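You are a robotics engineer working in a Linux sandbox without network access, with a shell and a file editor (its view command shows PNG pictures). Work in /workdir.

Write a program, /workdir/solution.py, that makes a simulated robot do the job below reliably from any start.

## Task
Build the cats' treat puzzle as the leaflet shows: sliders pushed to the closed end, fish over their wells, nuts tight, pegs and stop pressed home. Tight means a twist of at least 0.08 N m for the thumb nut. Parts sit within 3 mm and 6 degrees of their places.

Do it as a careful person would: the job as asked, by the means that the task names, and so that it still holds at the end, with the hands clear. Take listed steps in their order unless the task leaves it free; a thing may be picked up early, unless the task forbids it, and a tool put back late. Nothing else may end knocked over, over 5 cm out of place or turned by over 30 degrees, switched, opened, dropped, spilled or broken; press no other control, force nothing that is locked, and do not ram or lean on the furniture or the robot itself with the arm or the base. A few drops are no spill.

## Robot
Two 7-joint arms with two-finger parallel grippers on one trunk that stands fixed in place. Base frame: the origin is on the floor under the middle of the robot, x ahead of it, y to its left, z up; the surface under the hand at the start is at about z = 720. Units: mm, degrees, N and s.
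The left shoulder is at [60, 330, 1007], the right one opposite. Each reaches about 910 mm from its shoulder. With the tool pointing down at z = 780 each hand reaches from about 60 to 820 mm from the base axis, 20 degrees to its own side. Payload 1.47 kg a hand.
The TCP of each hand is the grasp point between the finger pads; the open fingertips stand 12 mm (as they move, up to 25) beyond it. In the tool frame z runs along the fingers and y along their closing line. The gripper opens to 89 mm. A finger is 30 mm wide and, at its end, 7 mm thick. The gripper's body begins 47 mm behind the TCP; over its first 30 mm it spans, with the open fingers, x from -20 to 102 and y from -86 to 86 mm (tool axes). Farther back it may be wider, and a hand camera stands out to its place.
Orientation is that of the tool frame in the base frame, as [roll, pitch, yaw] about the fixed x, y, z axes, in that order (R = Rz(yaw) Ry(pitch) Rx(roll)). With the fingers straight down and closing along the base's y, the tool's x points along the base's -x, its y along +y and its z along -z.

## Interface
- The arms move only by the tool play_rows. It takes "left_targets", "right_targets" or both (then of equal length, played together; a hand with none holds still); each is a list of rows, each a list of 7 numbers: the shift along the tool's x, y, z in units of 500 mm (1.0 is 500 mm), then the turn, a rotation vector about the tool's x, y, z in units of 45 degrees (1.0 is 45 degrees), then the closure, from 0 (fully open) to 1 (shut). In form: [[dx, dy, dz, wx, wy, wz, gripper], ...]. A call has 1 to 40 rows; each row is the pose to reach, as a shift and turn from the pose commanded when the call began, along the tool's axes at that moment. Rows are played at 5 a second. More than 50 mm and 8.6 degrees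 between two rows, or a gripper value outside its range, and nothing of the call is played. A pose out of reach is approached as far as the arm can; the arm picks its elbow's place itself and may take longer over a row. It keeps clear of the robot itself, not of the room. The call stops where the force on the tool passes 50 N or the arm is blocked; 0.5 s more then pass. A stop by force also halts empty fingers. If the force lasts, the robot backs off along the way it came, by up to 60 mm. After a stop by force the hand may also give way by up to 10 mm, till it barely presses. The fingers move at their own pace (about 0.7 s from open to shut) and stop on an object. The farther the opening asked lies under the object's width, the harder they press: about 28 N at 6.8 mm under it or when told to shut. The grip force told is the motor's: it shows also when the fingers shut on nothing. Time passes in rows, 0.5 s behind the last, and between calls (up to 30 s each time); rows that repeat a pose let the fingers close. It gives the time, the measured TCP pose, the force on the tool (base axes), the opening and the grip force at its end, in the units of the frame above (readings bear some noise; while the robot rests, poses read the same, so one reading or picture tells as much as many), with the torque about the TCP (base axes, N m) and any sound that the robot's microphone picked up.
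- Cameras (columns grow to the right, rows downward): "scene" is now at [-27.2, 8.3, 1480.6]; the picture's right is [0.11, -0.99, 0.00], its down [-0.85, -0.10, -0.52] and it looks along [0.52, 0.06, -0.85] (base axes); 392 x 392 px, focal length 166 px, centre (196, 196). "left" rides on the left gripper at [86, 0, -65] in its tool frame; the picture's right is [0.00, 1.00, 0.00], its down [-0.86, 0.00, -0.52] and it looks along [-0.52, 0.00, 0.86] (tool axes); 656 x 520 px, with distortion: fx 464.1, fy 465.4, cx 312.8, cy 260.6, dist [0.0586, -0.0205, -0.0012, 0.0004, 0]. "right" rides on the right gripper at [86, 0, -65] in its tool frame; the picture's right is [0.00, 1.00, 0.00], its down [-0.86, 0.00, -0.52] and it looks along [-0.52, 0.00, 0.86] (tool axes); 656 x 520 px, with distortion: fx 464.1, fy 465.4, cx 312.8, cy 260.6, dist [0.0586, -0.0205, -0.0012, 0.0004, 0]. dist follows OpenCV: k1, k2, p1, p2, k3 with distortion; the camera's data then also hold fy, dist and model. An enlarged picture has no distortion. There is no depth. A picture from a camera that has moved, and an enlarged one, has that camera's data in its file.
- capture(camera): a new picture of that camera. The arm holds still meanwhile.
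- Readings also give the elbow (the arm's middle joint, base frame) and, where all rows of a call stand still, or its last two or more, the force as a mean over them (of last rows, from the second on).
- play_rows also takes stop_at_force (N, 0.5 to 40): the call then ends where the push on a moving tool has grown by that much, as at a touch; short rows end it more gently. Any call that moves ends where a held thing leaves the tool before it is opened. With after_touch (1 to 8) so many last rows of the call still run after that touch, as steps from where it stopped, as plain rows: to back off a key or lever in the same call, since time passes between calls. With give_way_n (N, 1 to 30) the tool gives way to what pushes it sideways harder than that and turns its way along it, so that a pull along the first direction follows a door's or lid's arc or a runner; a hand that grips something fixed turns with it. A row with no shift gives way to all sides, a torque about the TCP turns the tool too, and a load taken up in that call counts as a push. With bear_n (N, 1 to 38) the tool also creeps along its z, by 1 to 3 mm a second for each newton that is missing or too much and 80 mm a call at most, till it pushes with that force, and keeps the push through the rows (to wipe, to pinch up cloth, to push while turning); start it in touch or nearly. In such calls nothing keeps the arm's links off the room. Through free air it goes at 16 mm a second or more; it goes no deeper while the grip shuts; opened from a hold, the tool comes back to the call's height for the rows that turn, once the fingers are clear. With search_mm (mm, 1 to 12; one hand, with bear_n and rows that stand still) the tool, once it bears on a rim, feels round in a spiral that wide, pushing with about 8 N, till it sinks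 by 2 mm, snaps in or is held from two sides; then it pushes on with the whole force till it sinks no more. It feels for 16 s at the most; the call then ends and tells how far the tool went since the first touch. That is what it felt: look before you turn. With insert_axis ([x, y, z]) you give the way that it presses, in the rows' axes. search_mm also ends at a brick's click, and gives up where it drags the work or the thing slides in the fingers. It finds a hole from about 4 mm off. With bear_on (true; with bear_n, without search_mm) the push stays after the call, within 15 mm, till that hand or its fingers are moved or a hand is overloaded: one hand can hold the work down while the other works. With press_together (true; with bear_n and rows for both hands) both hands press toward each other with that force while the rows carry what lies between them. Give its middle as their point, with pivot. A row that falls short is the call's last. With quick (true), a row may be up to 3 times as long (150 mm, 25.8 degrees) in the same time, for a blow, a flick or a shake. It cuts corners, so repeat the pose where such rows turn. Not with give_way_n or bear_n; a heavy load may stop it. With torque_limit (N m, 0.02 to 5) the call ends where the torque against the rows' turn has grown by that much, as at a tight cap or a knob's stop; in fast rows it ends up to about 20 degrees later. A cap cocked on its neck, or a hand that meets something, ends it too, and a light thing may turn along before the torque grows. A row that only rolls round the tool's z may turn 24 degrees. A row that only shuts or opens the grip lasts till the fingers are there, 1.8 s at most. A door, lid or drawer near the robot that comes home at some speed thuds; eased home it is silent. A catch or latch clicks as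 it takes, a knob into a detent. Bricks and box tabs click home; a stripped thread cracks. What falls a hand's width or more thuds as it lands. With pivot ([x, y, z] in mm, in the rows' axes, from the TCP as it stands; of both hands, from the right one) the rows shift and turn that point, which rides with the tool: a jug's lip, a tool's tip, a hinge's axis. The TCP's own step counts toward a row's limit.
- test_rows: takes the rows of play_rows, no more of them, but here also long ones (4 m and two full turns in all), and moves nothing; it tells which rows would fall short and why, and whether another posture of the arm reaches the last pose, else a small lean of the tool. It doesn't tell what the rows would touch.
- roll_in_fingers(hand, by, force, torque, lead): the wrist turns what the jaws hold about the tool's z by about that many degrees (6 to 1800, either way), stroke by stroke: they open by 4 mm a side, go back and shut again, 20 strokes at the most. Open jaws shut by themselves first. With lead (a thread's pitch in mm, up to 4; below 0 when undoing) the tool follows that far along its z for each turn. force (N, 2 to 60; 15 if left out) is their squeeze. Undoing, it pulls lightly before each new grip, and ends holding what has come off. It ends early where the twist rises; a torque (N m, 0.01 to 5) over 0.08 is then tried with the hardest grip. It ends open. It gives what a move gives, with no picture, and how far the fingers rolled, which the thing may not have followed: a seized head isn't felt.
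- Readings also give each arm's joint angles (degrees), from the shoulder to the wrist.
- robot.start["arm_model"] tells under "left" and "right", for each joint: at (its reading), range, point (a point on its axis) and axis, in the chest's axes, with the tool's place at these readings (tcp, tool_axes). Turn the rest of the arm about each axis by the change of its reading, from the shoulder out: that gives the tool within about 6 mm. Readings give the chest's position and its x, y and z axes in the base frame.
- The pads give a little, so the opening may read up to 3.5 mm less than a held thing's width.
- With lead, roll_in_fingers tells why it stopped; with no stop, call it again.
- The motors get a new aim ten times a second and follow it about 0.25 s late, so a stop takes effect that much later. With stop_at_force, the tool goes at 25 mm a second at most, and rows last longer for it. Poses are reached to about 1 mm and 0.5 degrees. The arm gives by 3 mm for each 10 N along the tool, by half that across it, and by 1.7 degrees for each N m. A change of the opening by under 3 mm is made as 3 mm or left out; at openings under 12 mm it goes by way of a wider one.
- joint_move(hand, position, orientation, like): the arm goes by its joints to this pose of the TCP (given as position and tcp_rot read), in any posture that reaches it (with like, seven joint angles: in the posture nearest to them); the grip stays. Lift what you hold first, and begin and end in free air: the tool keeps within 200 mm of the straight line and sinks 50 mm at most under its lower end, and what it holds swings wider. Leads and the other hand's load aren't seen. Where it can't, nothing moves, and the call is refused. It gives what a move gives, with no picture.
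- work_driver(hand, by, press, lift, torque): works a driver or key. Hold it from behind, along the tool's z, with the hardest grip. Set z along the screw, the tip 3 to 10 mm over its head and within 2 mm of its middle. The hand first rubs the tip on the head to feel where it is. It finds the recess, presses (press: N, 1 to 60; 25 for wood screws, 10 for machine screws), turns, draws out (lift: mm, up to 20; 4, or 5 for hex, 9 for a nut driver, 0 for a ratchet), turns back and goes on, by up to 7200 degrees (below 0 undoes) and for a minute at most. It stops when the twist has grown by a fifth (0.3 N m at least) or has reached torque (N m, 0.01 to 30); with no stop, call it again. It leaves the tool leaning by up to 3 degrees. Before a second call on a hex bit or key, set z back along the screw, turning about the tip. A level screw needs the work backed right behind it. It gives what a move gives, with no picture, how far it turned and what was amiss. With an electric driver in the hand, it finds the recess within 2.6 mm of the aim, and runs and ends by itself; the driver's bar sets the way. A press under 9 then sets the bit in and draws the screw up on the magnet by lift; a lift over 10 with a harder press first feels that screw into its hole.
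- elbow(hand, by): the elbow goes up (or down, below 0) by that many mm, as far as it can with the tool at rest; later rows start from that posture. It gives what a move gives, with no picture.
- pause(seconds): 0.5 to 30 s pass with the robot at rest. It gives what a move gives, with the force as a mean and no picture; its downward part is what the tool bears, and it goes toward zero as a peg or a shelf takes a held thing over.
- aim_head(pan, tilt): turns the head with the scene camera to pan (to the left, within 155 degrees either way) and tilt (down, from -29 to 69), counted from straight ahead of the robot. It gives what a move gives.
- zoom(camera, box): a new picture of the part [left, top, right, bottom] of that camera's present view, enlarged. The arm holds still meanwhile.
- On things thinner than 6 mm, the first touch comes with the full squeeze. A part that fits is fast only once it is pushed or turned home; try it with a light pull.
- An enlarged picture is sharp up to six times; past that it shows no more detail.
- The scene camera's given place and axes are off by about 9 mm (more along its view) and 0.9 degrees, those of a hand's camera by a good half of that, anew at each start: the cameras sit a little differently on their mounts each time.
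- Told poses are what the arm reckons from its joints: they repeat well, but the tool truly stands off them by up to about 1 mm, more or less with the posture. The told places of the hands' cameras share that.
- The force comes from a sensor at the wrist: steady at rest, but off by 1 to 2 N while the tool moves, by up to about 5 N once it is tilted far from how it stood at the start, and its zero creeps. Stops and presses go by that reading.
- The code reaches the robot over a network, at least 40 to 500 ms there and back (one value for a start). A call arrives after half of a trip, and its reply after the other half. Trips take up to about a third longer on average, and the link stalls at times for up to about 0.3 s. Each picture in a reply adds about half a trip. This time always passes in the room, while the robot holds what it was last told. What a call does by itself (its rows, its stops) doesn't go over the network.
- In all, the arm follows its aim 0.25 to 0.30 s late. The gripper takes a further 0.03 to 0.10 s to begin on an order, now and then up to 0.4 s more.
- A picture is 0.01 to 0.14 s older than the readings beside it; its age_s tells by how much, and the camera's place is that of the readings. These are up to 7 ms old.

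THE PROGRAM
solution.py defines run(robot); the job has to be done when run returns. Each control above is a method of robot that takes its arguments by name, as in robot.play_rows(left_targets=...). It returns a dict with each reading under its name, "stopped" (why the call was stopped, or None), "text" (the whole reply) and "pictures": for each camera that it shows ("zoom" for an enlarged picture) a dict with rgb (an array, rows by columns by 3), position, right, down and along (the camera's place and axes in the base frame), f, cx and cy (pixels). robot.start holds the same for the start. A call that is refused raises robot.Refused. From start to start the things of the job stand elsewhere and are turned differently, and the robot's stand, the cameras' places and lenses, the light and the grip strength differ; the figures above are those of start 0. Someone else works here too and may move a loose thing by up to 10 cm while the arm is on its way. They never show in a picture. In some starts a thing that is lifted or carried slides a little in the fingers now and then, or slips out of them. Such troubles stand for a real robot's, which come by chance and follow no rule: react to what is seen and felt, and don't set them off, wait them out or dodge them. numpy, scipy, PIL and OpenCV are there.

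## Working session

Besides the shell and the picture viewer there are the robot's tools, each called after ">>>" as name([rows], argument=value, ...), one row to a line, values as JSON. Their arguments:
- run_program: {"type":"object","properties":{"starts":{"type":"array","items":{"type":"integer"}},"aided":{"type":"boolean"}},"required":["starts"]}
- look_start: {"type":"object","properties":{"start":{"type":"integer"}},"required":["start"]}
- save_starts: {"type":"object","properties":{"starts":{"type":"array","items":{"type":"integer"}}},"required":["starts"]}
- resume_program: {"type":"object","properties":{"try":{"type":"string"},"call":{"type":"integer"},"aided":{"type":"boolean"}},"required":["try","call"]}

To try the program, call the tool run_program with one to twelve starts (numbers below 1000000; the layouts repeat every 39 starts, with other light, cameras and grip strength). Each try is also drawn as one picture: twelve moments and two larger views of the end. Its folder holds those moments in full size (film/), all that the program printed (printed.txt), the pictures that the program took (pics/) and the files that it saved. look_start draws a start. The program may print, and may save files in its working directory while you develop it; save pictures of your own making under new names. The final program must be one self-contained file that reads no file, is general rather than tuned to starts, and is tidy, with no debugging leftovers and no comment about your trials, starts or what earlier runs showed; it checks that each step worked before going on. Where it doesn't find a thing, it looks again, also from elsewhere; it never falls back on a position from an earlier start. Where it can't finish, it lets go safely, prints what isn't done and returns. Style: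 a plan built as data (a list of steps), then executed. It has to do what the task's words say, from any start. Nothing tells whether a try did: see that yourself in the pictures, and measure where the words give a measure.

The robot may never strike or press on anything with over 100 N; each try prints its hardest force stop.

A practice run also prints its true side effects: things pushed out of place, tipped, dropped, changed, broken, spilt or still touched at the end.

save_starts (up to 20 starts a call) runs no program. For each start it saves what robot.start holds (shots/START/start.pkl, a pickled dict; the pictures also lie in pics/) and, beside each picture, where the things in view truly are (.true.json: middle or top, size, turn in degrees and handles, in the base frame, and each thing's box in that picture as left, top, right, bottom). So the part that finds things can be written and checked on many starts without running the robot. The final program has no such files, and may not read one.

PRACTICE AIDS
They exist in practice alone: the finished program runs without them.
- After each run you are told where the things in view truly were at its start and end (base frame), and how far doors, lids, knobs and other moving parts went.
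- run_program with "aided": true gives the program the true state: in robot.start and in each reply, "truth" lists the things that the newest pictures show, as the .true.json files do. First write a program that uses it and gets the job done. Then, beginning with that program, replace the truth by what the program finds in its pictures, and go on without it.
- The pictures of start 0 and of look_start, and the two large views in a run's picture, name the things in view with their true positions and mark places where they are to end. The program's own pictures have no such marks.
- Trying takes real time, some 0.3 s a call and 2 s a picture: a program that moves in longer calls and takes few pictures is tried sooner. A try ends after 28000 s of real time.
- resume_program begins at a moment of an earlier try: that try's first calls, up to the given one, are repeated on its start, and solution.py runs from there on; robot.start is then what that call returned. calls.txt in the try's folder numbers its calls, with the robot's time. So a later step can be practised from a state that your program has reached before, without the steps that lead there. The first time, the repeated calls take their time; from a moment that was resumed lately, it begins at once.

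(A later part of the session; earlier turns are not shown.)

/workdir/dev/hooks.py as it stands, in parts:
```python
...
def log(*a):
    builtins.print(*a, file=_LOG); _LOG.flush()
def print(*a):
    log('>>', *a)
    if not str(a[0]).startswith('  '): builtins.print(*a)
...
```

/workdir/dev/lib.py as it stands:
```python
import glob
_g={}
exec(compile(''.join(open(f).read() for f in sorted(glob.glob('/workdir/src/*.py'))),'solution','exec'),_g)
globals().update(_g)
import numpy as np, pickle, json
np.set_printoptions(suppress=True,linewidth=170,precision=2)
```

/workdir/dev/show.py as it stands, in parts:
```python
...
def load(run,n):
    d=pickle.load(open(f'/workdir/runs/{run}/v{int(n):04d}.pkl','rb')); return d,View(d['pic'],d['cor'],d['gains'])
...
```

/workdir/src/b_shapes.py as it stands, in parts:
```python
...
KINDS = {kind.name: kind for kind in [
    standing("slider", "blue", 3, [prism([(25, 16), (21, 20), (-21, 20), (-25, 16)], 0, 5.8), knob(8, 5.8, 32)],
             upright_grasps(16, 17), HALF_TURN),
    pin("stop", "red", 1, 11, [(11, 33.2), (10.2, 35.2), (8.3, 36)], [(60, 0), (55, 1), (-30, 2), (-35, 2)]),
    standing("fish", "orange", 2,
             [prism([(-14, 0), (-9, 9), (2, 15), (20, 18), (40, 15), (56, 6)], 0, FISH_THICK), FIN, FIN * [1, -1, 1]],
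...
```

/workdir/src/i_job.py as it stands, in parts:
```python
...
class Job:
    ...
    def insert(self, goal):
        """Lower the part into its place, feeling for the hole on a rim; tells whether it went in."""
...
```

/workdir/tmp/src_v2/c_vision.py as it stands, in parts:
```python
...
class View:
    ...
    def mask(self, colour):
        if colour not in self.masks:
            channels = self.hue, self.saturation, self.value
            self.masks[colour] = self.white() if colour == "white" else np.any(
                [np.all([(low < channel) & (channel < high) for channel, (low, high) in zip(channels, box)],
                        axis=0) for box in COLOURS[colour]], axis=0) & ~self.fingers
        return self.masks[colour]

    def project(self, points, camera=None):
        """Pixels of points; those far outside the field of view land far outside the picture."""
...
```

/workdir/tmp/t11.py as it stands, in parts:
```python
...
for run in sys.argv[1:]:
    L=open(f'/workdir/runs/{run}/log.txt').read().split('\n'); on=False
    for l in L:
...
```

>>> run_program(starts=[3,11,22], aided=true)

```text
start 3: the program ran to its end; ended at 870 s after 423 calls; force stops 0; side effects: none; picture: runs/014_start3/film.png
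truly, at the start (base frame, mm): puzzle board middle [539.0, 40.0, 744.0], turned -93.0 degrees; blue slider middle [401.0, -265.0, 736.0], turned -98.0 degrees; blue slider middle [490.0, -223.0, 736.0], turned -101.0 degrees; blue slider middle [555.0, -188.0, 736.0], turned -103.0 degrees; teal cup middle [357.0, 2.0, 747.0], turned -80.0 degrees; cup lid middle [409.0, 287.0, 733.0], turned -96.0 degrees; yellow cup middle [482.0, 381.0, 741.0], turned 15.0 degrees; cup lid middle [483.0, 277.0, 733.0], turned -86.0 degrees; pink cup middle [577.0, 418.0, 736.0], turned 74.0 degrees; cup lid middle [602.0, 321.0, 733.0], turned -55.0 degrees; orange fish middle [410.0, -371.0, 725.0], turned 94.0 degrees; orange fish middle [536.0, -396.0, 725.0], turned 97.0 degrees; green peg middle [706.0, -112.0, 728.0], turned -32.0 degrees; green peg middle [750.0, -479.0, 728.0], turned -105.0 degrees; green peg middle [648.0, -245.0, 728.0], turned 109.0 degrees; green peg middle [800.0, -337.0, 728.0], turned 34.0 degrees
truly, at the end (base frame, mm): puzzle board middle [539.0, 40.0, 744.0], turned -93.0 degrees; blue slider middle [401.0, -265.0, 736.0], turned -98.0 degrees; blue slider middle [457.0, -81.0, 765.0], turned -114.0 degrees; blue slider middle [441.0, -155.0, 734.0], turned -5.0 degrees; teal cup middle [571.0, 120.0, 776.0], turned -74.0 degrees; cup lid middle [464.0, 96.0, 748.0], turned 107.0 degrees; yellow cup middle [611.0, 250.0, 743.0], turned -4.0 degrees; cup lid middle [525.0, 244.0, 734.0], turned 61.0 degrees; pink cup middle [625.0, 77.0, 765.0], turned 10.0 degrees; cup lid middle [615.0, 158.0, 754.0], turned -106.0 degrees; orange fish middle [538.0, 149.0, 754.0], turned -96.0 degrees; orange fish middle [569.0, -37.0, 754.0], turned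 -125.0 degrees; green peg middle [552.0, -130.0, 728.0], turned -100.0 degrees; green peg middle [537.0, -161.0, 728.0], turned -7.0 degrees; thumb nut middle [550.0, 87.0, 757.0], turned -80.0 degrees; thumb nut middle [542.0, 175.0, 774.0], turned 94.0 degrees
slider 3 at the closed end no slider is in reach
sim 869 real 2027

start 11: the program ran to its end; ended at 643 s after 337 calls; force stops 0; side effects: none; picture: runs/014_start11/film.png
truly, at the start (base frame, mm): puzzle board middle [534.0, 90.0, 744.0], turned 100.0 degrees; blue slider middle [386.0, -162.0, 736.0], turned -102.0 degrees; blue slider middle [495.0, -135.0, 736.0], turned -71.0 degrees; blue slider middle [611.0, -128.0, 736.0], turned 162.0 degrees; teal cup middle [593.0, 340.0, 747.0], turned 81.0 degrees; cup lid middle [397.0, 476.0, 733.0], turned -123.0 degrees; yellow cup middle [420.0, 305.0, 741.0], turned -177.0 degrees; cup lid middle [510.0, 388.0, 733.0], turned -65.0 degrees; pink cup middle [557.0, 511.0, 736.0], turned 88.0 degrees; cup lid middle [700.0, 402.0, 733.0], turned 139.0 degrees; orange fish middle [420.0, -333.0, 725.0], turned 92.0 degrees; orange fish middle [466.0, -227.0, 725.0], turned -101.0 degrees; green peg middle [676.0, -235.0, 727.0], turned -14.0 degrees; green peg middle [637.0, -386.0, 728.0], turned 12.0 degrees; green peg middle [756.0, -206.0, 728.0], turned -102.0 degrees; green peg middle [485.0, -332.0, 728.0], turned 144.0 degrees
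truly, at the end (base frame, mm): puzzle board middle [534.0, 90.0, 744.0], turned 100.0 degrees; blue slider middle [386.0, -162.0, 736.0], turned -102.0 degrees; blue slider middle [604.0, 139.0, 759.0], turned -80.0 degrees; blue slider middle [618.0, 78.0, 765.0], turned -125.0 degrees; teal cup middle [480.0, -47.0, 766.0], turned -26.0 degrees; cup lid middle [397.0, 476.0, 733.0], turned -123.0 degrees; yellow cup middle [477.0, 182.0, 770.0], turned 165.0 degrees; cup lid middle [491.0, 137.0, 763.0], turned -33.0 degrees; pink cup middle [462.0, 96.0, 758.0], turned 16.0 degrees; cup lid middle [700.0, 402.0, 733.0], turned 139.0 degrees; orange fish middle [559.0, -158.0, 725.0], turned -177.0 degrees; orange fish middle [524.0, -122.0, 725.0], turned 177.0 degrees; green peg middle [722.0, 121.0, 728.0], turned -60.0 degrees; green peg middle [727.0, 88.0, 728.0], turned 101.0 degrees; thumb nut middle [677.0, 165.0, 728.0], turned 138.0 degrees
slider 3 at the closed end no slider is in reach
peg 4 pressed home the peg was not gripped
lid on the teal cup no lid is in reach
lid on the pink cup no lid is in reach
sim 643 real 1565

start 22: the program ran to its end; ended at 604 s after 311 calls; force stops 0; side effects: none; picture: runs/014_start22/film.png
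truly, at the start (base frame, mm): puzzle board middle [489.0, 61.0, 744.0], turned 84.0 degrees; blue slider middle [307.0, -198.0, 736.0], turned -58.0 degrees; blue slider middle [376.0, -157.0, 736.0], turned -90.0 degrees; blue slider middle [461.0, -193.0, 736.0], turned -82.0 degrees; teal cup middle [302.0, 241.0, 747.0], turned 180.0 degrees; cup lid middle [318.0, 308.0, 733.0], turned -80.0 degrees; yellow cup middle [430.0, 465.0, 741.0], turned 77.0 degrees; cup lid middle [334.0, 385.0, 733.0], turned -101.0 degrees; pink cup middle [505.0, 443.0, 736.0], turned 31.0 degrees; cup lid middle [471.0, 289.0, 733.0], turned -70.0 degrees; orange fish middle [291.0, -88.0, 725.0], turned -146.0 degrees; orange fish middle [322.0, -293.0, 725.0], turned -117.0 degrees; green peg middle [633.0, -216.0, 728.0], turned 133.0 degrees; green peg middle [553.0, -171.0, 728.0], turned -132.0 degrees; green peg middle [439.0, -328.0, 728.0], turned 48.0 degrees; green peg middle [638.0, -338.0, 728.0], turned -15.0 degrees
truly, at the end (base frame, mm): puzzle board middle [489.0, 61.0, 744.0], turned 84.0 degrees; blue slider middle [307.0, -198.0, 736.0], turned -58.0 degrees; blue slider middle [376.0, -157.0, 736.0], turned -90.0 degrees; teal cup middle [396.0, 81.0, 776.0], turned 162.0 degrees; cup lid middle [318.0, 308.0, 733.0], turned -80.0 degrees; yellow cup middle [416.0, 22.0, 762.0], turned 70.0 degrees; cup lid middle [334.0, 385.0, 733.0], turned -101.0 degrees; pink cup middle [505.0, 443.0, 736.0], turned 31.0 degrees; orange fish middle [383.0, -76.0, 754.0], turned 157.0 degrees; orange fish middle [446.0, -145.0, 725.0], turned -9.0 degrees; green peg middle [338.0, 228.0, 728.0], turned 178.0 degrees; thumb nut middle [496.0, -53.0, 757.0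], turned -153.0 degrees; thumb nut middle [510.0, 41.0, 757.0], turned -123.0 degrees; peg rack middle [530.0, -305.0, 727.0], turned -90.0 degrees; leaflet middle [779.0, 19.0, 853.0], turned -88.0 degrees
slider 2 at the closed end no slider is in reach
slider 3 at the closed end no slider is in reach
pink cup in its recess no pink cup is in reach
lid on the yellow cup no lid is in reach
lid on the pink cup no lid is in reach
sim 604 real 1532
```

```bash
cd /workdir; for s in 3 11 22; do echo "--- $s"; grep -E "^==|^>>|^ DROPPED|^ LIES" runs/014_start$s/log.txt | awk '/LIES/{l=$0; next} {if(l) print l; l=""; print} END{if(l) print l}' | grep -v "^==" | cut -c1-170; done
```

```text
--- 3
 DROPPED slider share 0.53 [476.7 -95.2 801.6] [138.8 -55.5  81.6]
 LIES 58 blue slider [441.0, -155.0, 734.0] [200.4 -87.8  14. ] tilt 115 yaw -5.0 [709.0, 759.0]
 DROPPED slider share 0.82 [458.  -79.4 787. ] [124. -75.  67.]
 LIES 77 blue slider [457.0, -81.0, 765.0] [125.7 -75.9  45. ] tilt 0 yaw -114.0 [749.0, 781.0]
>> slider 3 at the closed end no slider is in reach
 DROPPED fish share 0.97 [540.6 147.6 796. ] [-107.2   -5.    76. ]
 LIES 99 orange fish [539.0, 148.0, 754.0] [-107.5   -6.6   34. ] tilt 0 yaw -95.0 [749.0, 759.0]
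 DROPPED fish share 0.79 [557.4  -2.9 798.5] [42.1 20.1 78.5]
 LIES 119 orange fish [569.0, -37.0, 754.0] [75.6 33.5 34. ] tilt 0 yaw -125.0 [749.0, 759.0]
 DROPPED nut share 0.87 [542.1 175.4 799. ] [-135.   -5.   79.]
 LIES 141 thumb nut [542.0, 175.0, 774.0] [-134.6   -5.1   54. ] tilt 0 yaw 94.0 [766.0, 782.0]
 DROPPED nut share 0.86 [536.9  80.5 799. ] [-40.  -5.  79.]
 LIES 163 thumb nut [550.0, 87.0, 757.0] [-47.2   7.7  37. ] tilt 0 yaw -80.0 [749.0, 765.0]
 DROPPED peg share 0.58 [ 626.4 -125.2  800.5] [160.5  95.6  80.5]
 LIES 203 green peg [535.0, -157.0, 728.0] [197.3   6.1   8. ] tilt 91 yaw -7.0 [717.0, 738.0]
 DROPPED peg share 0.39 [ 563.9 -142.5  794.7] [181.2  34.2  74.7]
 LIES 225 green peg [552.0, -130.0, 728.0] [169.4  21.6   8. ] tilt 91 yaw -100.0 [718.0, 738.0]
 DROPPED peg share 0.39 [ 622.7 -173.8  794.2] [209.3  94.6  74.2]
 LIES 262 green peg [636.0, -169.0, 728.0] [203.7 107.6   8. ] tilt 91 yaw -176.0 [718.0, 737.0]
 DROPPED peg share 0.54 [ 534.3 -243.4  793.2] [283.6  10.1  73.2]
 LIES 299 green peg [588.0, -213.0, 728.0] [250.3  62.1   8. ] tilt 91 yaw 130.0 [717.0, 739.0]
 DROPPED teal cup share 0.68 [598.1 140.5 844.4] [-103.2   52.8  124.4]
 LIES 323 teal cup [571.0, 120.0, 776.0] [-81.3  26.9  56. ] tilt 0 yaw -74.0 [749.0, 803.0]
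 DROPPED yellow cup share 0.61 [608.6 146.7 862.3] [-110.    62.9  142.3]
 LIES 342 yellow cup [611.0, 250.0, 743.0] [-213.3   59.7   23. ] tilt 90 yaw -4.0 [712.0, 774.0]
 DROPPED pink cup share 0.77 [615.   39.5 846.3] [ -3.3  75.2 126.3]
 LIES 362 pink cup [625.0, 77.0, 765.0] [-41.3  83.1  45. ] tilt 0 yaw 10.0 [749.0, 781.0]
 DROPPED lid share 0.80 [616.2 156.3 784.5] [-120.    70.    64.5]
 LIES 381 cup lid [615.0, 158.0, 754.0] [-121.7   68.7   34. ] tilt 24 yaw -106.0 [729.0, 780.0]
 DROPPED lid share 0.36 [560.7 197.6 835.4] [-158.3   12.4  115.4]
 LIES 400 cup lid [525.0, 244.0, 734.0] [-202.6  -25.9   14. ] tilt 0 yaw 61.0 [720.0, 747.0]
 DROPPED lid share 0.44 [550.2 123.7 844.9] [-83.8   5.9 124.9]
 LIES 423 cup lid [464.0, 96.0, 748.0] [-51.5 -78.7  28. ] tilt 180 yaw 107.0 [735.0, 762.0]
--- 11
 DROPPED slider share 0.58 [615.8 100.6 802. ] [ -4.2 -83.   82. ]
 LIES 57 blue slider [618.0, 78.0, 765.0] [-26.8 -81.4  45. ] tilt 0 yaw -125.0 [749.0, 781.0]
 DROPPED slider share 0.78 [588.1 197.3 820.5] [ 95.8 -71.9 100.5]
 LIES 79 blue slider [604.0, 139.0, 759.0] [ 35.6 -77.9  39. ] tilt 30 yaw -80.0 [735.0, 783.0]
>> slider 3 at the closed end no slider is in reach
 DROPPED fish share 0.51 [ 523.4 -110.5  792.7] [-196.8   43.4   72.7]
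 LIES 104 orange fish [524.0, -122.0, 725.0] [-208.3   44.7    5. ] tilt 0 yaw 177.0 [720.0, 730.0]
 DROPPED fish share 0.61 [560.  -48.  806.1] [-141.4   -3.1   86.1]
 LIES 126 orange fish [559.0, -158.0, 725.0] [-249.6   16.3    5. ] tilt 0 yaw -177.0 [720.0, 730.0]
 DROPPED nut share 0.38 [653.2 105.5 823.4] [  -5.7 -120.8  103.4]
 DROPPED nut share 0.57 [644.4  62.4 823.3] [ -46.7 -104.9  103.3]
 DROPPED peg share 0.47 [631.7 167.  826.1] [  58.6 -109.9  106.1]
 LIES 197 green peg [686.0, 253.0, 728.0] [ 134.3 -177.8    8. ] tilt 91 yaw -23.0 [718.0, 737.0]
 DROPPED peg share 0.59 [628.7 113.1 831.4] [  6.  -97.8 111.4]
 LIES 221 green peg [727.0, 88.0, 728.0] [ -35.2 -190.6    8. ] tilt 91 yaw 101.0 [717.0, 739.0]
 DROPPED peg share 0.72 [633.  112.6 832. ] [   4.8 -102.   112. ]
 LIES 241 green peg [722.0, 121.0, 728.0] [  -1.9 -191.2    8. ] tilt 91 yaw -60.0 [717.0, 739.0]
>> peg 4 pressed home the peg was not gripped
 DROPPED teal cup share 0.94 [484.3 -39.2 798. ] [-120.   70.   78.]
 LIES 275 teal cup [480.0, -47.0, 766.0] [-126.9   75.6   46. ] tilt 64 yaw -26.0 [730.0, 803.0]
 DROPPED yellow cup share 0.42 [480.2 106.4 815. ] [24.3 49.7 95. ]
 LIES 294 yellow cup [478.0, 181.0, 770.0] [98.2 39.3 50. ] tilt 0 yaw 166.0 [749.0, 791.0]
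 DROPPED pink cup share 0.94 [460.9  98.8 787. ] [20. 70. 67.]
 LIES 314 pink cup [462.0, 96.0, 758.0] [17.  69.3 38. ] tilt 20 yaw 15.0 [735.0, 781.0]
>> lid on the teal cup no lid is in reach
 DROPPED lid share 0.54 [505.8 115.2 829.8] [ 28.6  23.  109.8]
 LIES 335 cup lid [491.0, 137.0, 763.0] [52.6 33.9 43. ] tilt 0 yaw -33.0 [749.0, 776.0]
>> lid on the pink cup no lid is in reach
--- 22
 DROPPED slider share 0.93 [576.4 177.5 787. ] [124. -75.  67.]
 LIES 64 blue slider [577.0, 153.0, 765.0] [ 99.6 -78.   45. ] tilt 0 yaw -94.0 [749.0, 781.0]
>> slider 2 at the closed end no slider is in reach
>> slider 3 at the closed end no slider is in reach
 DROPPED fish share 0.46 [391.9 -71.1 792.6] [-141.4   84.4   72.6]
 LIES 91 orange fish [384.0, -76.0, 754.0] [-147.1   91.8   34. ] tilt 0 yaw 157.0 [749.0, 759.0]
 DROPPED fish share 0.62 [464.5 -75.5 806.9] [-138.7   11.7   86.9]
 LIES 114 orange fish [446.0, -145.0, 725.0] [-209.7   23.3    5. ] tilt 180 yaw -9.0 [720.0, 730.0]
 DROPPED nut share 0.90 [481.5 -73.4 799. ] [-135.   -5.   79.]
 DROPPED nut share 0.87 [490.8  21.1 799. ] [-40.  -5.  79.]
 DROPPED peg share 0.89 [527.4 190.4 840.4] [132.  -25.  120.4]
 LIES 183 green peg [520.0, 189.0, 757.0] [129.9 -17.7  37. ] tilt 91 yaw -145.0 [747.0, 766.0]
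 DROPPED peg share 0.61 [581.1  81.3 814.8] [ 28.6 -89.   94.8]
 LIES 207 green peg [614.0, 108.0, 727.0] [  58.5 -119.2    7. ] tilt 91 yaw 168.0 [716.0, 739.0]
 DROPPED peg share 0.92 [522.8 143.6 794.5] [ 85.  -25.   74.5]
 LIES 227 green peg [583.0, 276.0, 728.0] [222.6 -72.    8. ] tilt 91 yaw -80.0 [717.0, 739.0]
 DROPPED peg share 0.38 [605.8 -78.4 797.1] [-127.8 -129.2   77.1]
 LIES 247 green peg [635.0, -104.0, 728.0] [-150.5 -160.8    8. ] tilt 91 yaw -61.0 [717.0, 738.0]
 DROPPED teal cup share 0.57 [408.2   8.9 814.1] [-60.3  76.   94.1]
 LIES 266 teal cup [396.0, 71.0, 776.0] [ 0.4 94.2 56. ] tilt 0 yaw 150.0 [749.0, 803.0]
 DROPPED yellow cup share 0.94 [415.1  18.5 792. ] [-50.  70.  72.]
 LIES 292 yellow cup [416.0, 22.0, 762.0] [-46.4  69.5  42. ] tilt 18 yaw 70.0 [734.0, 789.0]
>> pink cup in its recess no pink cup is in reach
 DROPPED lid share 0.92 [408.3 -51.2 794.5] [-120.    70.    74.5]
 LIES 307 cup lid [170.0, 61.0, 59.0] [ -31.6  318.1 -661. ] tilt 0 yaw -109.0 [46.0, 73.0]
>> lid on the yellow cup no lid is in reach
>> lid on the pink cup no lid is in reach
```

View /workdir/runs/014_start3/film.png

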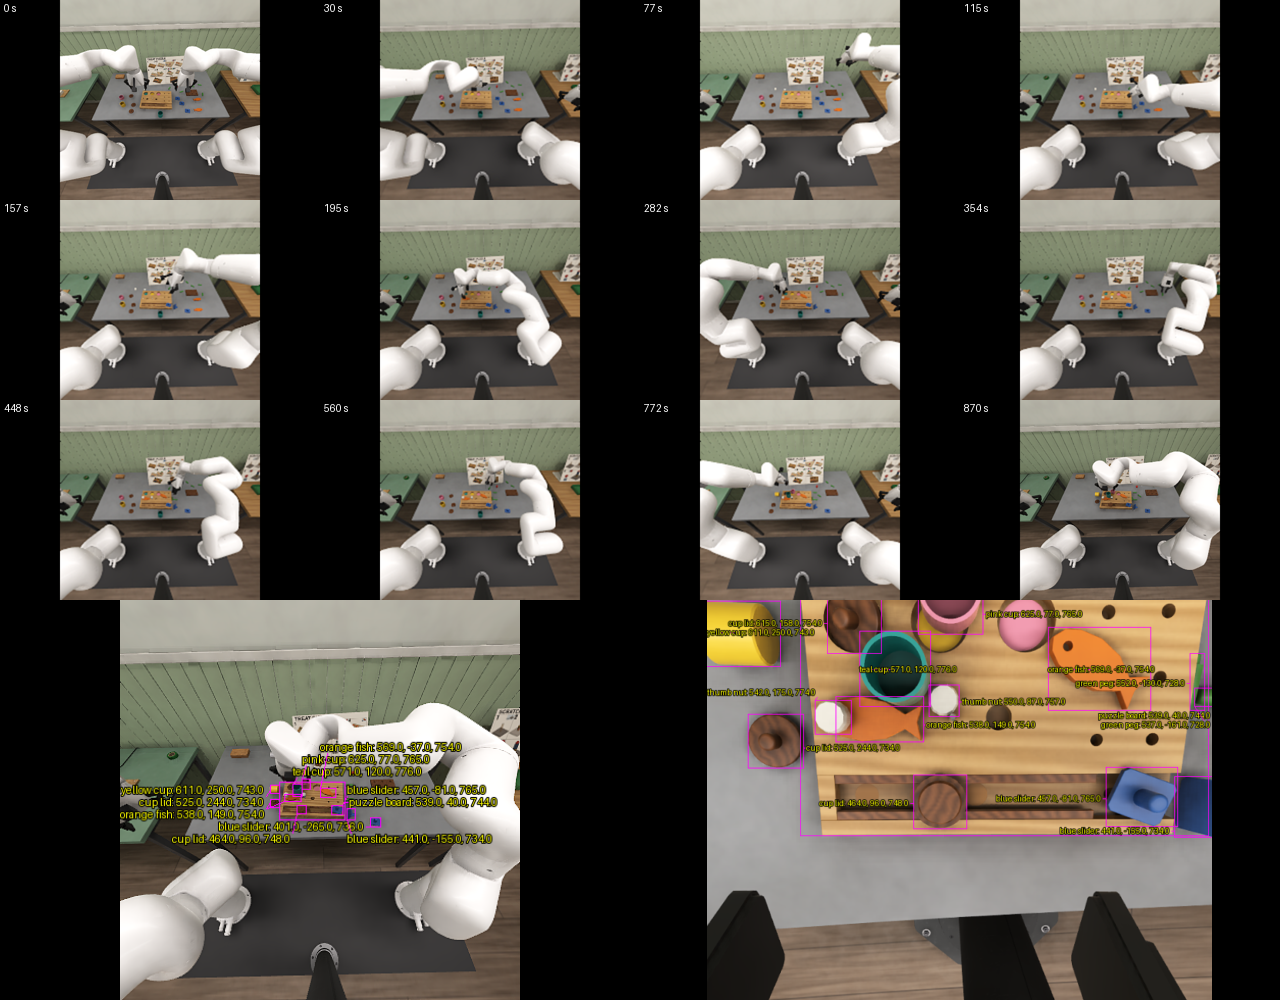

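```bash
cd /workdir; ls runs; for r in runs/01[0-4]*; do echo "--- $r $(grep -c '^ choose' $r/log.txt) picks"; grep -nE "left the|leaves|dropped|thud|slid" $r/log.txt | grep -v slider | cut -c1-260 | head -12; done
```

```text
002_start1
004_start0
005_start0
006_start0
007_start1
007_start10
007_start17
007_start2
007_start28
007_start8
008_start1
008_start10
008_start8
009_start1
009_start10
009_start8
010_start0
011_start0
012_start1
012_start10
012_start8
013_start1
013_start19
013_start36
014_start11
014_start22
014_start3
--- runs/010_start0 0 picks
--- runs/011_start0 0 picks
--- runs/012_start1 30 picks
68:   #65 t147 play l n2  p[480.7, -111.1, 803.4] f[-0.1, 0.1, -0.4] w5.5 q[46, 37, 0, 92, 0, 50, -57] stopped in row 2 (left hand): the held thing left the tool; the commanded pose is now the measured one 
678:   #637 t1455 play l n2  p[513.4, 231.3, 832.2] f[-0.1, -0.2, -0.7] w0.0 q[1, 9, 11, 132, -2, 37, 53]  {'heard': 'thud', 'stops so far': '1, the hardest at 50 N'}
--- runs/012_start10 25 picks
652:   #516 t1194 play l n15  p[719.1, 504.6, 802.4] f[-0.4, -0.4, -0.6] w33.6 q[-31, 57, 29, 63, -26, 66, -108] stopped in row 1 (left hand): the held thing left the tool; the commanded pose is now the measured one {'stops so far': '1, the hardest at 50 N'}
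653:>> pink cup into its recess: the left hand did not arrive: stopped in row 1 (left hand): the held thing left the tool; the commanded pose is now the measured one
--- runs/012_start8 26 picks
--- runs/013_start1 10 picks
235:   #202 t427 play r n23  p[559.4, 113.9, 867.9] f[0.2, -0.9, -0.1] w5.9 q[45, 29, 2, 110, 53, 2, -86]  stopped in row 16 (right hand): the held thing left the tool; the commanded pose is now the measured one 
236:>> peg 3 pressed home: the right hand did not arrive: stopped in row 16 (right hand): the held thing left the tool; the commanded pose is now the measured one
316:   #272 t552 play l n12  p[699.9, -56.7, 808.3] f[-0.2, -1.0, -0.7] w5.9 q[14, 57, 26, 67, -28, 43, -1]  stopped in row 4 (left hand): the held thing left the tool; the commanded pose is now the measured one 
317:>> peg 4 pressed home: the left hand did not arrive: stopped in row 4 (left hand): the held thing left the tool; the commanded pose is now the measured one
--- runs/013_start19 9 picks
276:   #226 t373 play r n40  p[692.7, -434.1, 813.5] f[-0.3, 0.6, -0.4] w6.1 q[-44, 38, 34, 107, 7, 20, 115]  stopped in row 3 (right hand): the held thing left the tool; the commanded pose is now the measured one 
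277:>> peg 4 pressed home: the right hand did not arrive: stopped in row 3 (right hand): the held thing left the tool; the commanded pose is now the measured one
--- runs/013_start36 10 picks
202:   #157 t252 play r n6  p[727.6, 7.7, 771.0] f[0.0, 0.2, -0.5] w6.5 q[24, 70, 20, 46, -42, 62, -99]  stopped in row 6 (right hand): the held thing left the tool; the commanded pose is now the measured one 
203:   #158 t253 play r n31 {'stop_at_force': 3} p[727.9, 7.8, 767.5] f[-0.1, 0.1, -0.5] w6.5 q[24, 70, 20, 46, -42, 62, -99]  stopped in row 1 (right hand): the held thing left the tool; the commanded pose is now the measured one 
325:   #248 t380 play r n6  p[649.0, -42.3, 805.3] f[-1.3, -0.3, -1.0] w5.7 q[-22, 72, 50, 73, 18, 62, -111]  stopped in row 6 (right hand): the held thing left the tool; the commanded pose is now the measured one 
326:>> peg 1 pressed home: the right hand did not arrive: stopped in row 6 (right hand): the held thing left the tool; the commanded pose is now the measured one
--- runs/014_start11 15 picks
100:   #93 t187 play l n12  p[532.3, -112.2, 814.2] f[0.6, 0.0, 0.3] w49.7 q[32, 45, 16, 79, -14, 58, 39]   {'heard': 'thud'}
125:   #115 t226 play r n11  p[561.4, -56.4, 827.3] f[0.4, 0.0, -0.3] w49.7 q[17, 29, 13, 103, -8, 49, -63]   {'heard': 'thud'}
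--- runs/014_start22 16 picks
341:   #303 t576 play l n1  p[407.2, -50.6, 818.6] f[-0.5, 0.5, -0.3] w28.0 q[39, 20, 9, 117, -5, 43, 15]   {'heard': 'thud'}
--- runs/014_start3 20 picks
```

```bash
cd /workdir; cat dev/show.py; cat tmp/t3.py | head -40; cat dev/build.py; grep -E "^ DROPPED|^ LIES" runs/014_start3/log.txt | head -12; ls runs/014_start3/*.pkl | wc -l; nproc
```

```text
"show.py out cols scale run:n ... : saved views with the program's beliefs drawn in"
import sys; sys.path.insert(0,'/workdir/dev')
from lib import *
def outline(im,v,pieces,pose,c,z=1):
    for p in pieces:
        h=cv2.convexHull(np.round((np.clip(v.project(placed(pose,p)),-3000,3000)+.5)*z*16-8).astype('i4')); cv2.polylines(im,[h],True,c,1,cv2.LINE_AA,4)
def load(run,n):
    d=pickle.load(open(f'/workdir/runs/{run}/v{int(n):04d}.pkl','rb')); return d,View(d['pic'],d['cor'],d['gains'])
def draw(d,v,z=1):
    im=cv2.resize(v.rgb.clip(0,255).astype('u1'),None,fx=z,fy=z,interpolation=cv2.INTER_CUBIC)
    for k,p,q in d['loose']: outline(im,v,KINDS[k].pieces,p,(255,0,255),z)
    for k,p in d['built']: outline(im,v,KINDS[k].pieces,d['board']@p,(0,255,255),z)
    if d['held']: outline(im,v,KINDS[d['held']].pieces,d['tool']@inverse(d['hold']),(255,255,255),z)
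    for p in v.project(placed(d['board'],BOARD_EDGES.edges[:,:3])): cv2.circle(im,tuple(((np.clip(p,-99,2000)+.5)*z).astype(int)),1,(255,0,0),-1)
    return im
if __name__=='__main__':
    out,cols,z=sys.argv[1],int(sys.argv[2]),float(sys.argv[3]); ims=[]
    for a in sys.argv[4:]:
        if ':' in a: run,a=a.split(':')
        d,v=load(run,a); im=draw(d,v,z); cv2.putText(im,f"{run[4:]} {a} {d['caller'][-1]}",(4,16),0,.55,(255,0,0),2); ims.append(im)
    ims+=[ims[0]*0]*(-len(ims)%cols)
    cv2.imwrite(out,np.vstack([np.hstack(ims[i:i+cols]) for i in range(0,len(ims),cols)])[...,::-1])
import sys; sys.path.insert(0,'dev')
from show import *
import glob
def scene_of(d):
    s=Scene(); s.board=d['board']; s.leaflet=d['leaflet']; s.built={i:Part(KINDS[k],p) for i,(k,p) in enumerate(d['built'])}; s.loose=[Part(KINDS[k],p,q) for k,p,q in d['loose']]
    return s
if __name__=='__main__':
  for run in ['012_start1','012_start8','012_start10']:
    for f in sorted(glob.glob(f'runs/{run}/v*.pkl')):
        d=pickle.load(open(f,'rb'))
        if len(d['built'])==3: break
    s=scene_of(d); kind=KINDS['stop']; part=s.parts(kind)[0]; rel=s.relief(part)
    print(run,f,part.centre(),heading(part.pose[:3,2]),'board',s.board[:3,3],heading(s.board[:,0]))
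    goal=s.board@shift(*STOP_HOLE,FLOOR-STEM)
    for g in kind.grasps:
        if g.final:
            print(round(angle_between(g.pose[:3,2],-UP)),[round(float(rel.clearances(placed(goal@turn('z',a)@g.pose,gripper_points(g.width,g.width+10)))[0])) for a in range(0,360,30)])
import glob,sys
src=''.join(open(f).read() for f in sorted(glob.glob('/workdir/src/*.py')))
if len(sys.argv)>1:
    src+=open('/workdir/dev/hooks.py').read()+'ONLY = lambda w, b: '+sys.argv[1]+'\n'
    if len(sys.argv)>2: src+=open(sys.argv[2]).read()
open('/workdir/solution.py','w').write(src); compile(src,'s','exec'); print(len(src.splitlines()),'lines')
 DROPPED slider share 0.53 [476.7 -95.2 801.6] [138.8 -55.5  81.6]
 LIES 52 blue slider [441.0, -155.0, 734.0] [200.4 -87.8  14. ] tilt 115 yaw -5.0 [709.0, 759.0]
 LIES 55 blue slider [441.0, -155.0, 734.0] [200.4 -87.8  14. ] tilt 115 yaw -5.0 [709.0, 759.0]
 LIES 58 blue slider [441.0, -155.0, 734.0] [200.4 -87.8  14. ] tilt 115 yaw -5.0 [709.0, 759.0]
 DROPPED slider share 0.82 [458.  -79.4 787. ] [124. -75.  67.]
 LIES 71 blue slider [457.0, -81.0, 765.0] [125.7 -75.9  45. ] tilt 0 yaw -114.0 [749.0, 781.0]
 LIES 74 blue slider [457.0, -81.0, 765.0] [125.7 -75.9  45. ] tilt 0 yaw -114.0 [749.0, 781.0]
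 LIES 77 blue slider [457.0, -81.0, 765.0] [125.7 -75.9  45. ] tilt 0 yaw -114.0 [749.0, 781.0]
 DROPPED fish share 0.97 [540.6 147.6 796. ] [-107.2   -5.    76. ]
 LIES 93 orange fish [539.0, 148.0, 754.0] [-107.5   -6.6   34. ] tilt 0 yaw -95.0 [749.0, 759.0]
 LIES 96 orange fish [539.0, 148.0, 754.0] [-107.5   -6.6   34. ] tilt 0 yaw -95.0 [749.0, 759.0]
 LIES 99 orange fish [539.0, 148.0, 754.0] [-107.5   -6.6   34. ] tilt 0 yaw -95.0 [749.0, 759.0]
81
2
```

```bash
cd /workdir; cat > tmp/drops.py <<'EOF'
import sys; sys.path.insert(0,'/workdir/dev')
from show import *
import re,glob
def cases():
    out=[]
    for run in ['014_start3','014_start11','014_start22']:
        cur=None
        for l in open(f'/workdir/runs/{run}/log.txt'):
            if l.startswith(' DROPPED'):
                m=re.match(r' DROPPED (.*) share \S+ \[(.*?)\]',l); cur=dict(run=run,kind=m[1],spot=np.array(m[2].split(),float),views=[],truth=None); out.append(cur)
            elif l.startswith('=='): cur=None
            elif cur is not None and ' capture ' in l: cur['views'].append(int(l.split()[0][1:]))
            elif cur is not None and l.startswith(' LIES'):
                m=re.match(r' LIES \d+ (.*?) \[(.*?)\] \[(.*?)\] tilt (\S+) yaw (\S+)',l); cur['truth']=(np.array(m[2].split(','),float),float(m[4]),float(m[5]))
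    return out
if __name__=='__main__':
    C=cases(); ims=[]
    for i in map(int,sys.argv[2:]):
        c=C[i]; row=[]
        for n in c['views'][:3]:
            d,v=load(c['run'],n); p=v.project(c['truth'][0] if c['truth'] else c['spot']).clip(90,[566,430]).astype(int)
            im=v.rgb.clip(0,255).astype('u1'); m=v.mask(KINDS[c['kind']].colour)
            sl=np.s_[p[1]-90:p[1]+90,p[0]-90:p[0]+90]
            a=im[sl].copy(); cv2.putText(a,str(i),(2,14),0,.5,(255,0,0),2)
            row+= [a,np.where(m[sl][...,None],im[sl]//2+128,im[sl]//4)]
        row+=[row[0]*0]*(6-len(row)); ims.append(np.hstack(row))
    if ims: cv2.imwrite(sys.argv[1],np.vstack(ims)[...,::-1])
    else:
        for i,c in enumerate(C): print(i,c['run'],c['kind'],c['views'],c['truth'])
EOF
export OPENBLAS_NUM_THREADS=1; python tmp/drops.py x; python tmp/drops.py tmp/d1.png 0 4 5 11 13 15 17
```

```text
0 014_start3 slider [52, 55, 58] (array([ 441., -155.,  734.]), 115.0, -5.0)
1 014_start3 slider [71, 74, 77] (array([457., -81., 765.]), 0.0, -114.0)
2 014_start3 fish [93, 96, 99] (array([539., 148., 754.]), 0.0, -95.0)
3 014_start3 fish [113, 116, 119] (array([569., -37., 754.]), 0.0, -125.0)
4 014_start3 nut [135, 138, 141] (array([542., 175., 774.]), 0.0, 94.0)
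5 014_start3 nut [157, 160, 163] (array([550.,  87., 757.]), 0.0, -80.0)
6 014_start3 peg [197, 200, 203] (array([ 535., -157.,  728.]), 91.0, -7.0)
7 014_start3 peg [219, 222, 225] (array([ 552., -130.,  728.]), 91.0, -100.0)
8 014_start3 peg [256, 259, 262] (array([ 636., -169.,  728.]), 91.0, -176.0)
9 014_start3 peg [293, 296, 299] (array([ 588., -213.,  728.]), 91.0, 130.0)
10 014_start3 teal cup [316, 320, 323] (array([571., 120., 776.]), 0.0, -74.0)
11 014_start3 yellow cup [336, 339, 342] (array([611., 250., 743.]), 90.0, -4.0)
12 014_start3 pink cup [356, 359, 362] (array([625.,  77., 765.]), 0.0, 10.0)
13 014_start3 lid [375, 378, 381] (array([615., 158., 754.]), 24.0, -106.0)
14 014_start3 lid [394, 397, 400] (array([525., 244., 734.]), 0.0, 61.0)
15 014_start3 lid [417, 420, 423] (array([464.,  96., 748.]), 180.0, 107.0)
16 014_start11 slider [51, 54, 57] (array([618.,  78., 765.]), 0.0, -125.0)
17 014_start11 slider [73, 76, 79] (array([604., 139., 759.]), 30.0, -80.0)
18 014_start11 fish [98, 101, 104] (array([ 524., -122.,  725.]), 0.0, 177.0)
19 014_start11 fish [120, 123, 126] (array([ 559., -158.,  725.]), 0.0, -177.0)
20 014_start11 nut [142, 146, 149] None
21 014_start11 nut [164, 167, 170] None
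22 014_start11 peg [191, 194, 197] (array([686., 253., 728.]), 91.0, -23.0)
23 014_start11 peg [215, 218, 221] (array([727.,  88., 728.]), 91.0, 101.0)
24 014_start11 peg [235, 238, 241] (array([722., 121., 728.]), 91.0, -60.0)
25 014_start11 teal cup [269, 272, 275] (array([480., -47., 766.]), 64.0, -26.0)
26 014_start11 yellow cup [288, 291, 294] (array([478., 181., 770.]), 0.0, 166.0)
27 014_start11 pink cup [308, 311, 314] (array([462.,  96., 758.]), 20.0, 15.0)
28 014_start11 lid [329, 332, 335] (array([491., 137., 763.]), 0.0, -33.0)
29 014_start22 slider [58, 61, 64] (array([577., 153., 765.]), 0.0, -94.0)
30 014_start22 fish [85, 88, 91] (array([384., -76., 754.]), 0.0, 157.0)
31 014_start22 fish [108, 111, 114] (array([ 446., -145.,  725.]), 180.0, -9.0)
32 014_start22 nut [131, 134, 137] None
33 014_start22 nut [151, 154, 157] None
34 014_start22 peg [177, 180, 183] (array([520., 189., 757.]), 91.0, -145.0)
35 014_start22 peg [201, 204, 207] (array([614., 108., 727.]), 91.0, 168.0)
36 014_start22 peg [221, 224, 227] (array([583., 276., 728.]), 91.0, -80.0)
37 014_start22 peg [241, 244, 247] (array([ 635., -104.,  728.]), 91.0, -61.0)
38 014_start22 teal cup [260, 263, 266] (array([396.,  71., 776.]), 0.0, 150.0)
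39 014_start22 yellow cup [286, 289, 292] (array([416.,  22., 762.]), 18.0, 70.0)
40 014_start22 lid [307] (array([170.,  61.,  59.]), 0.0, -109.0)
```

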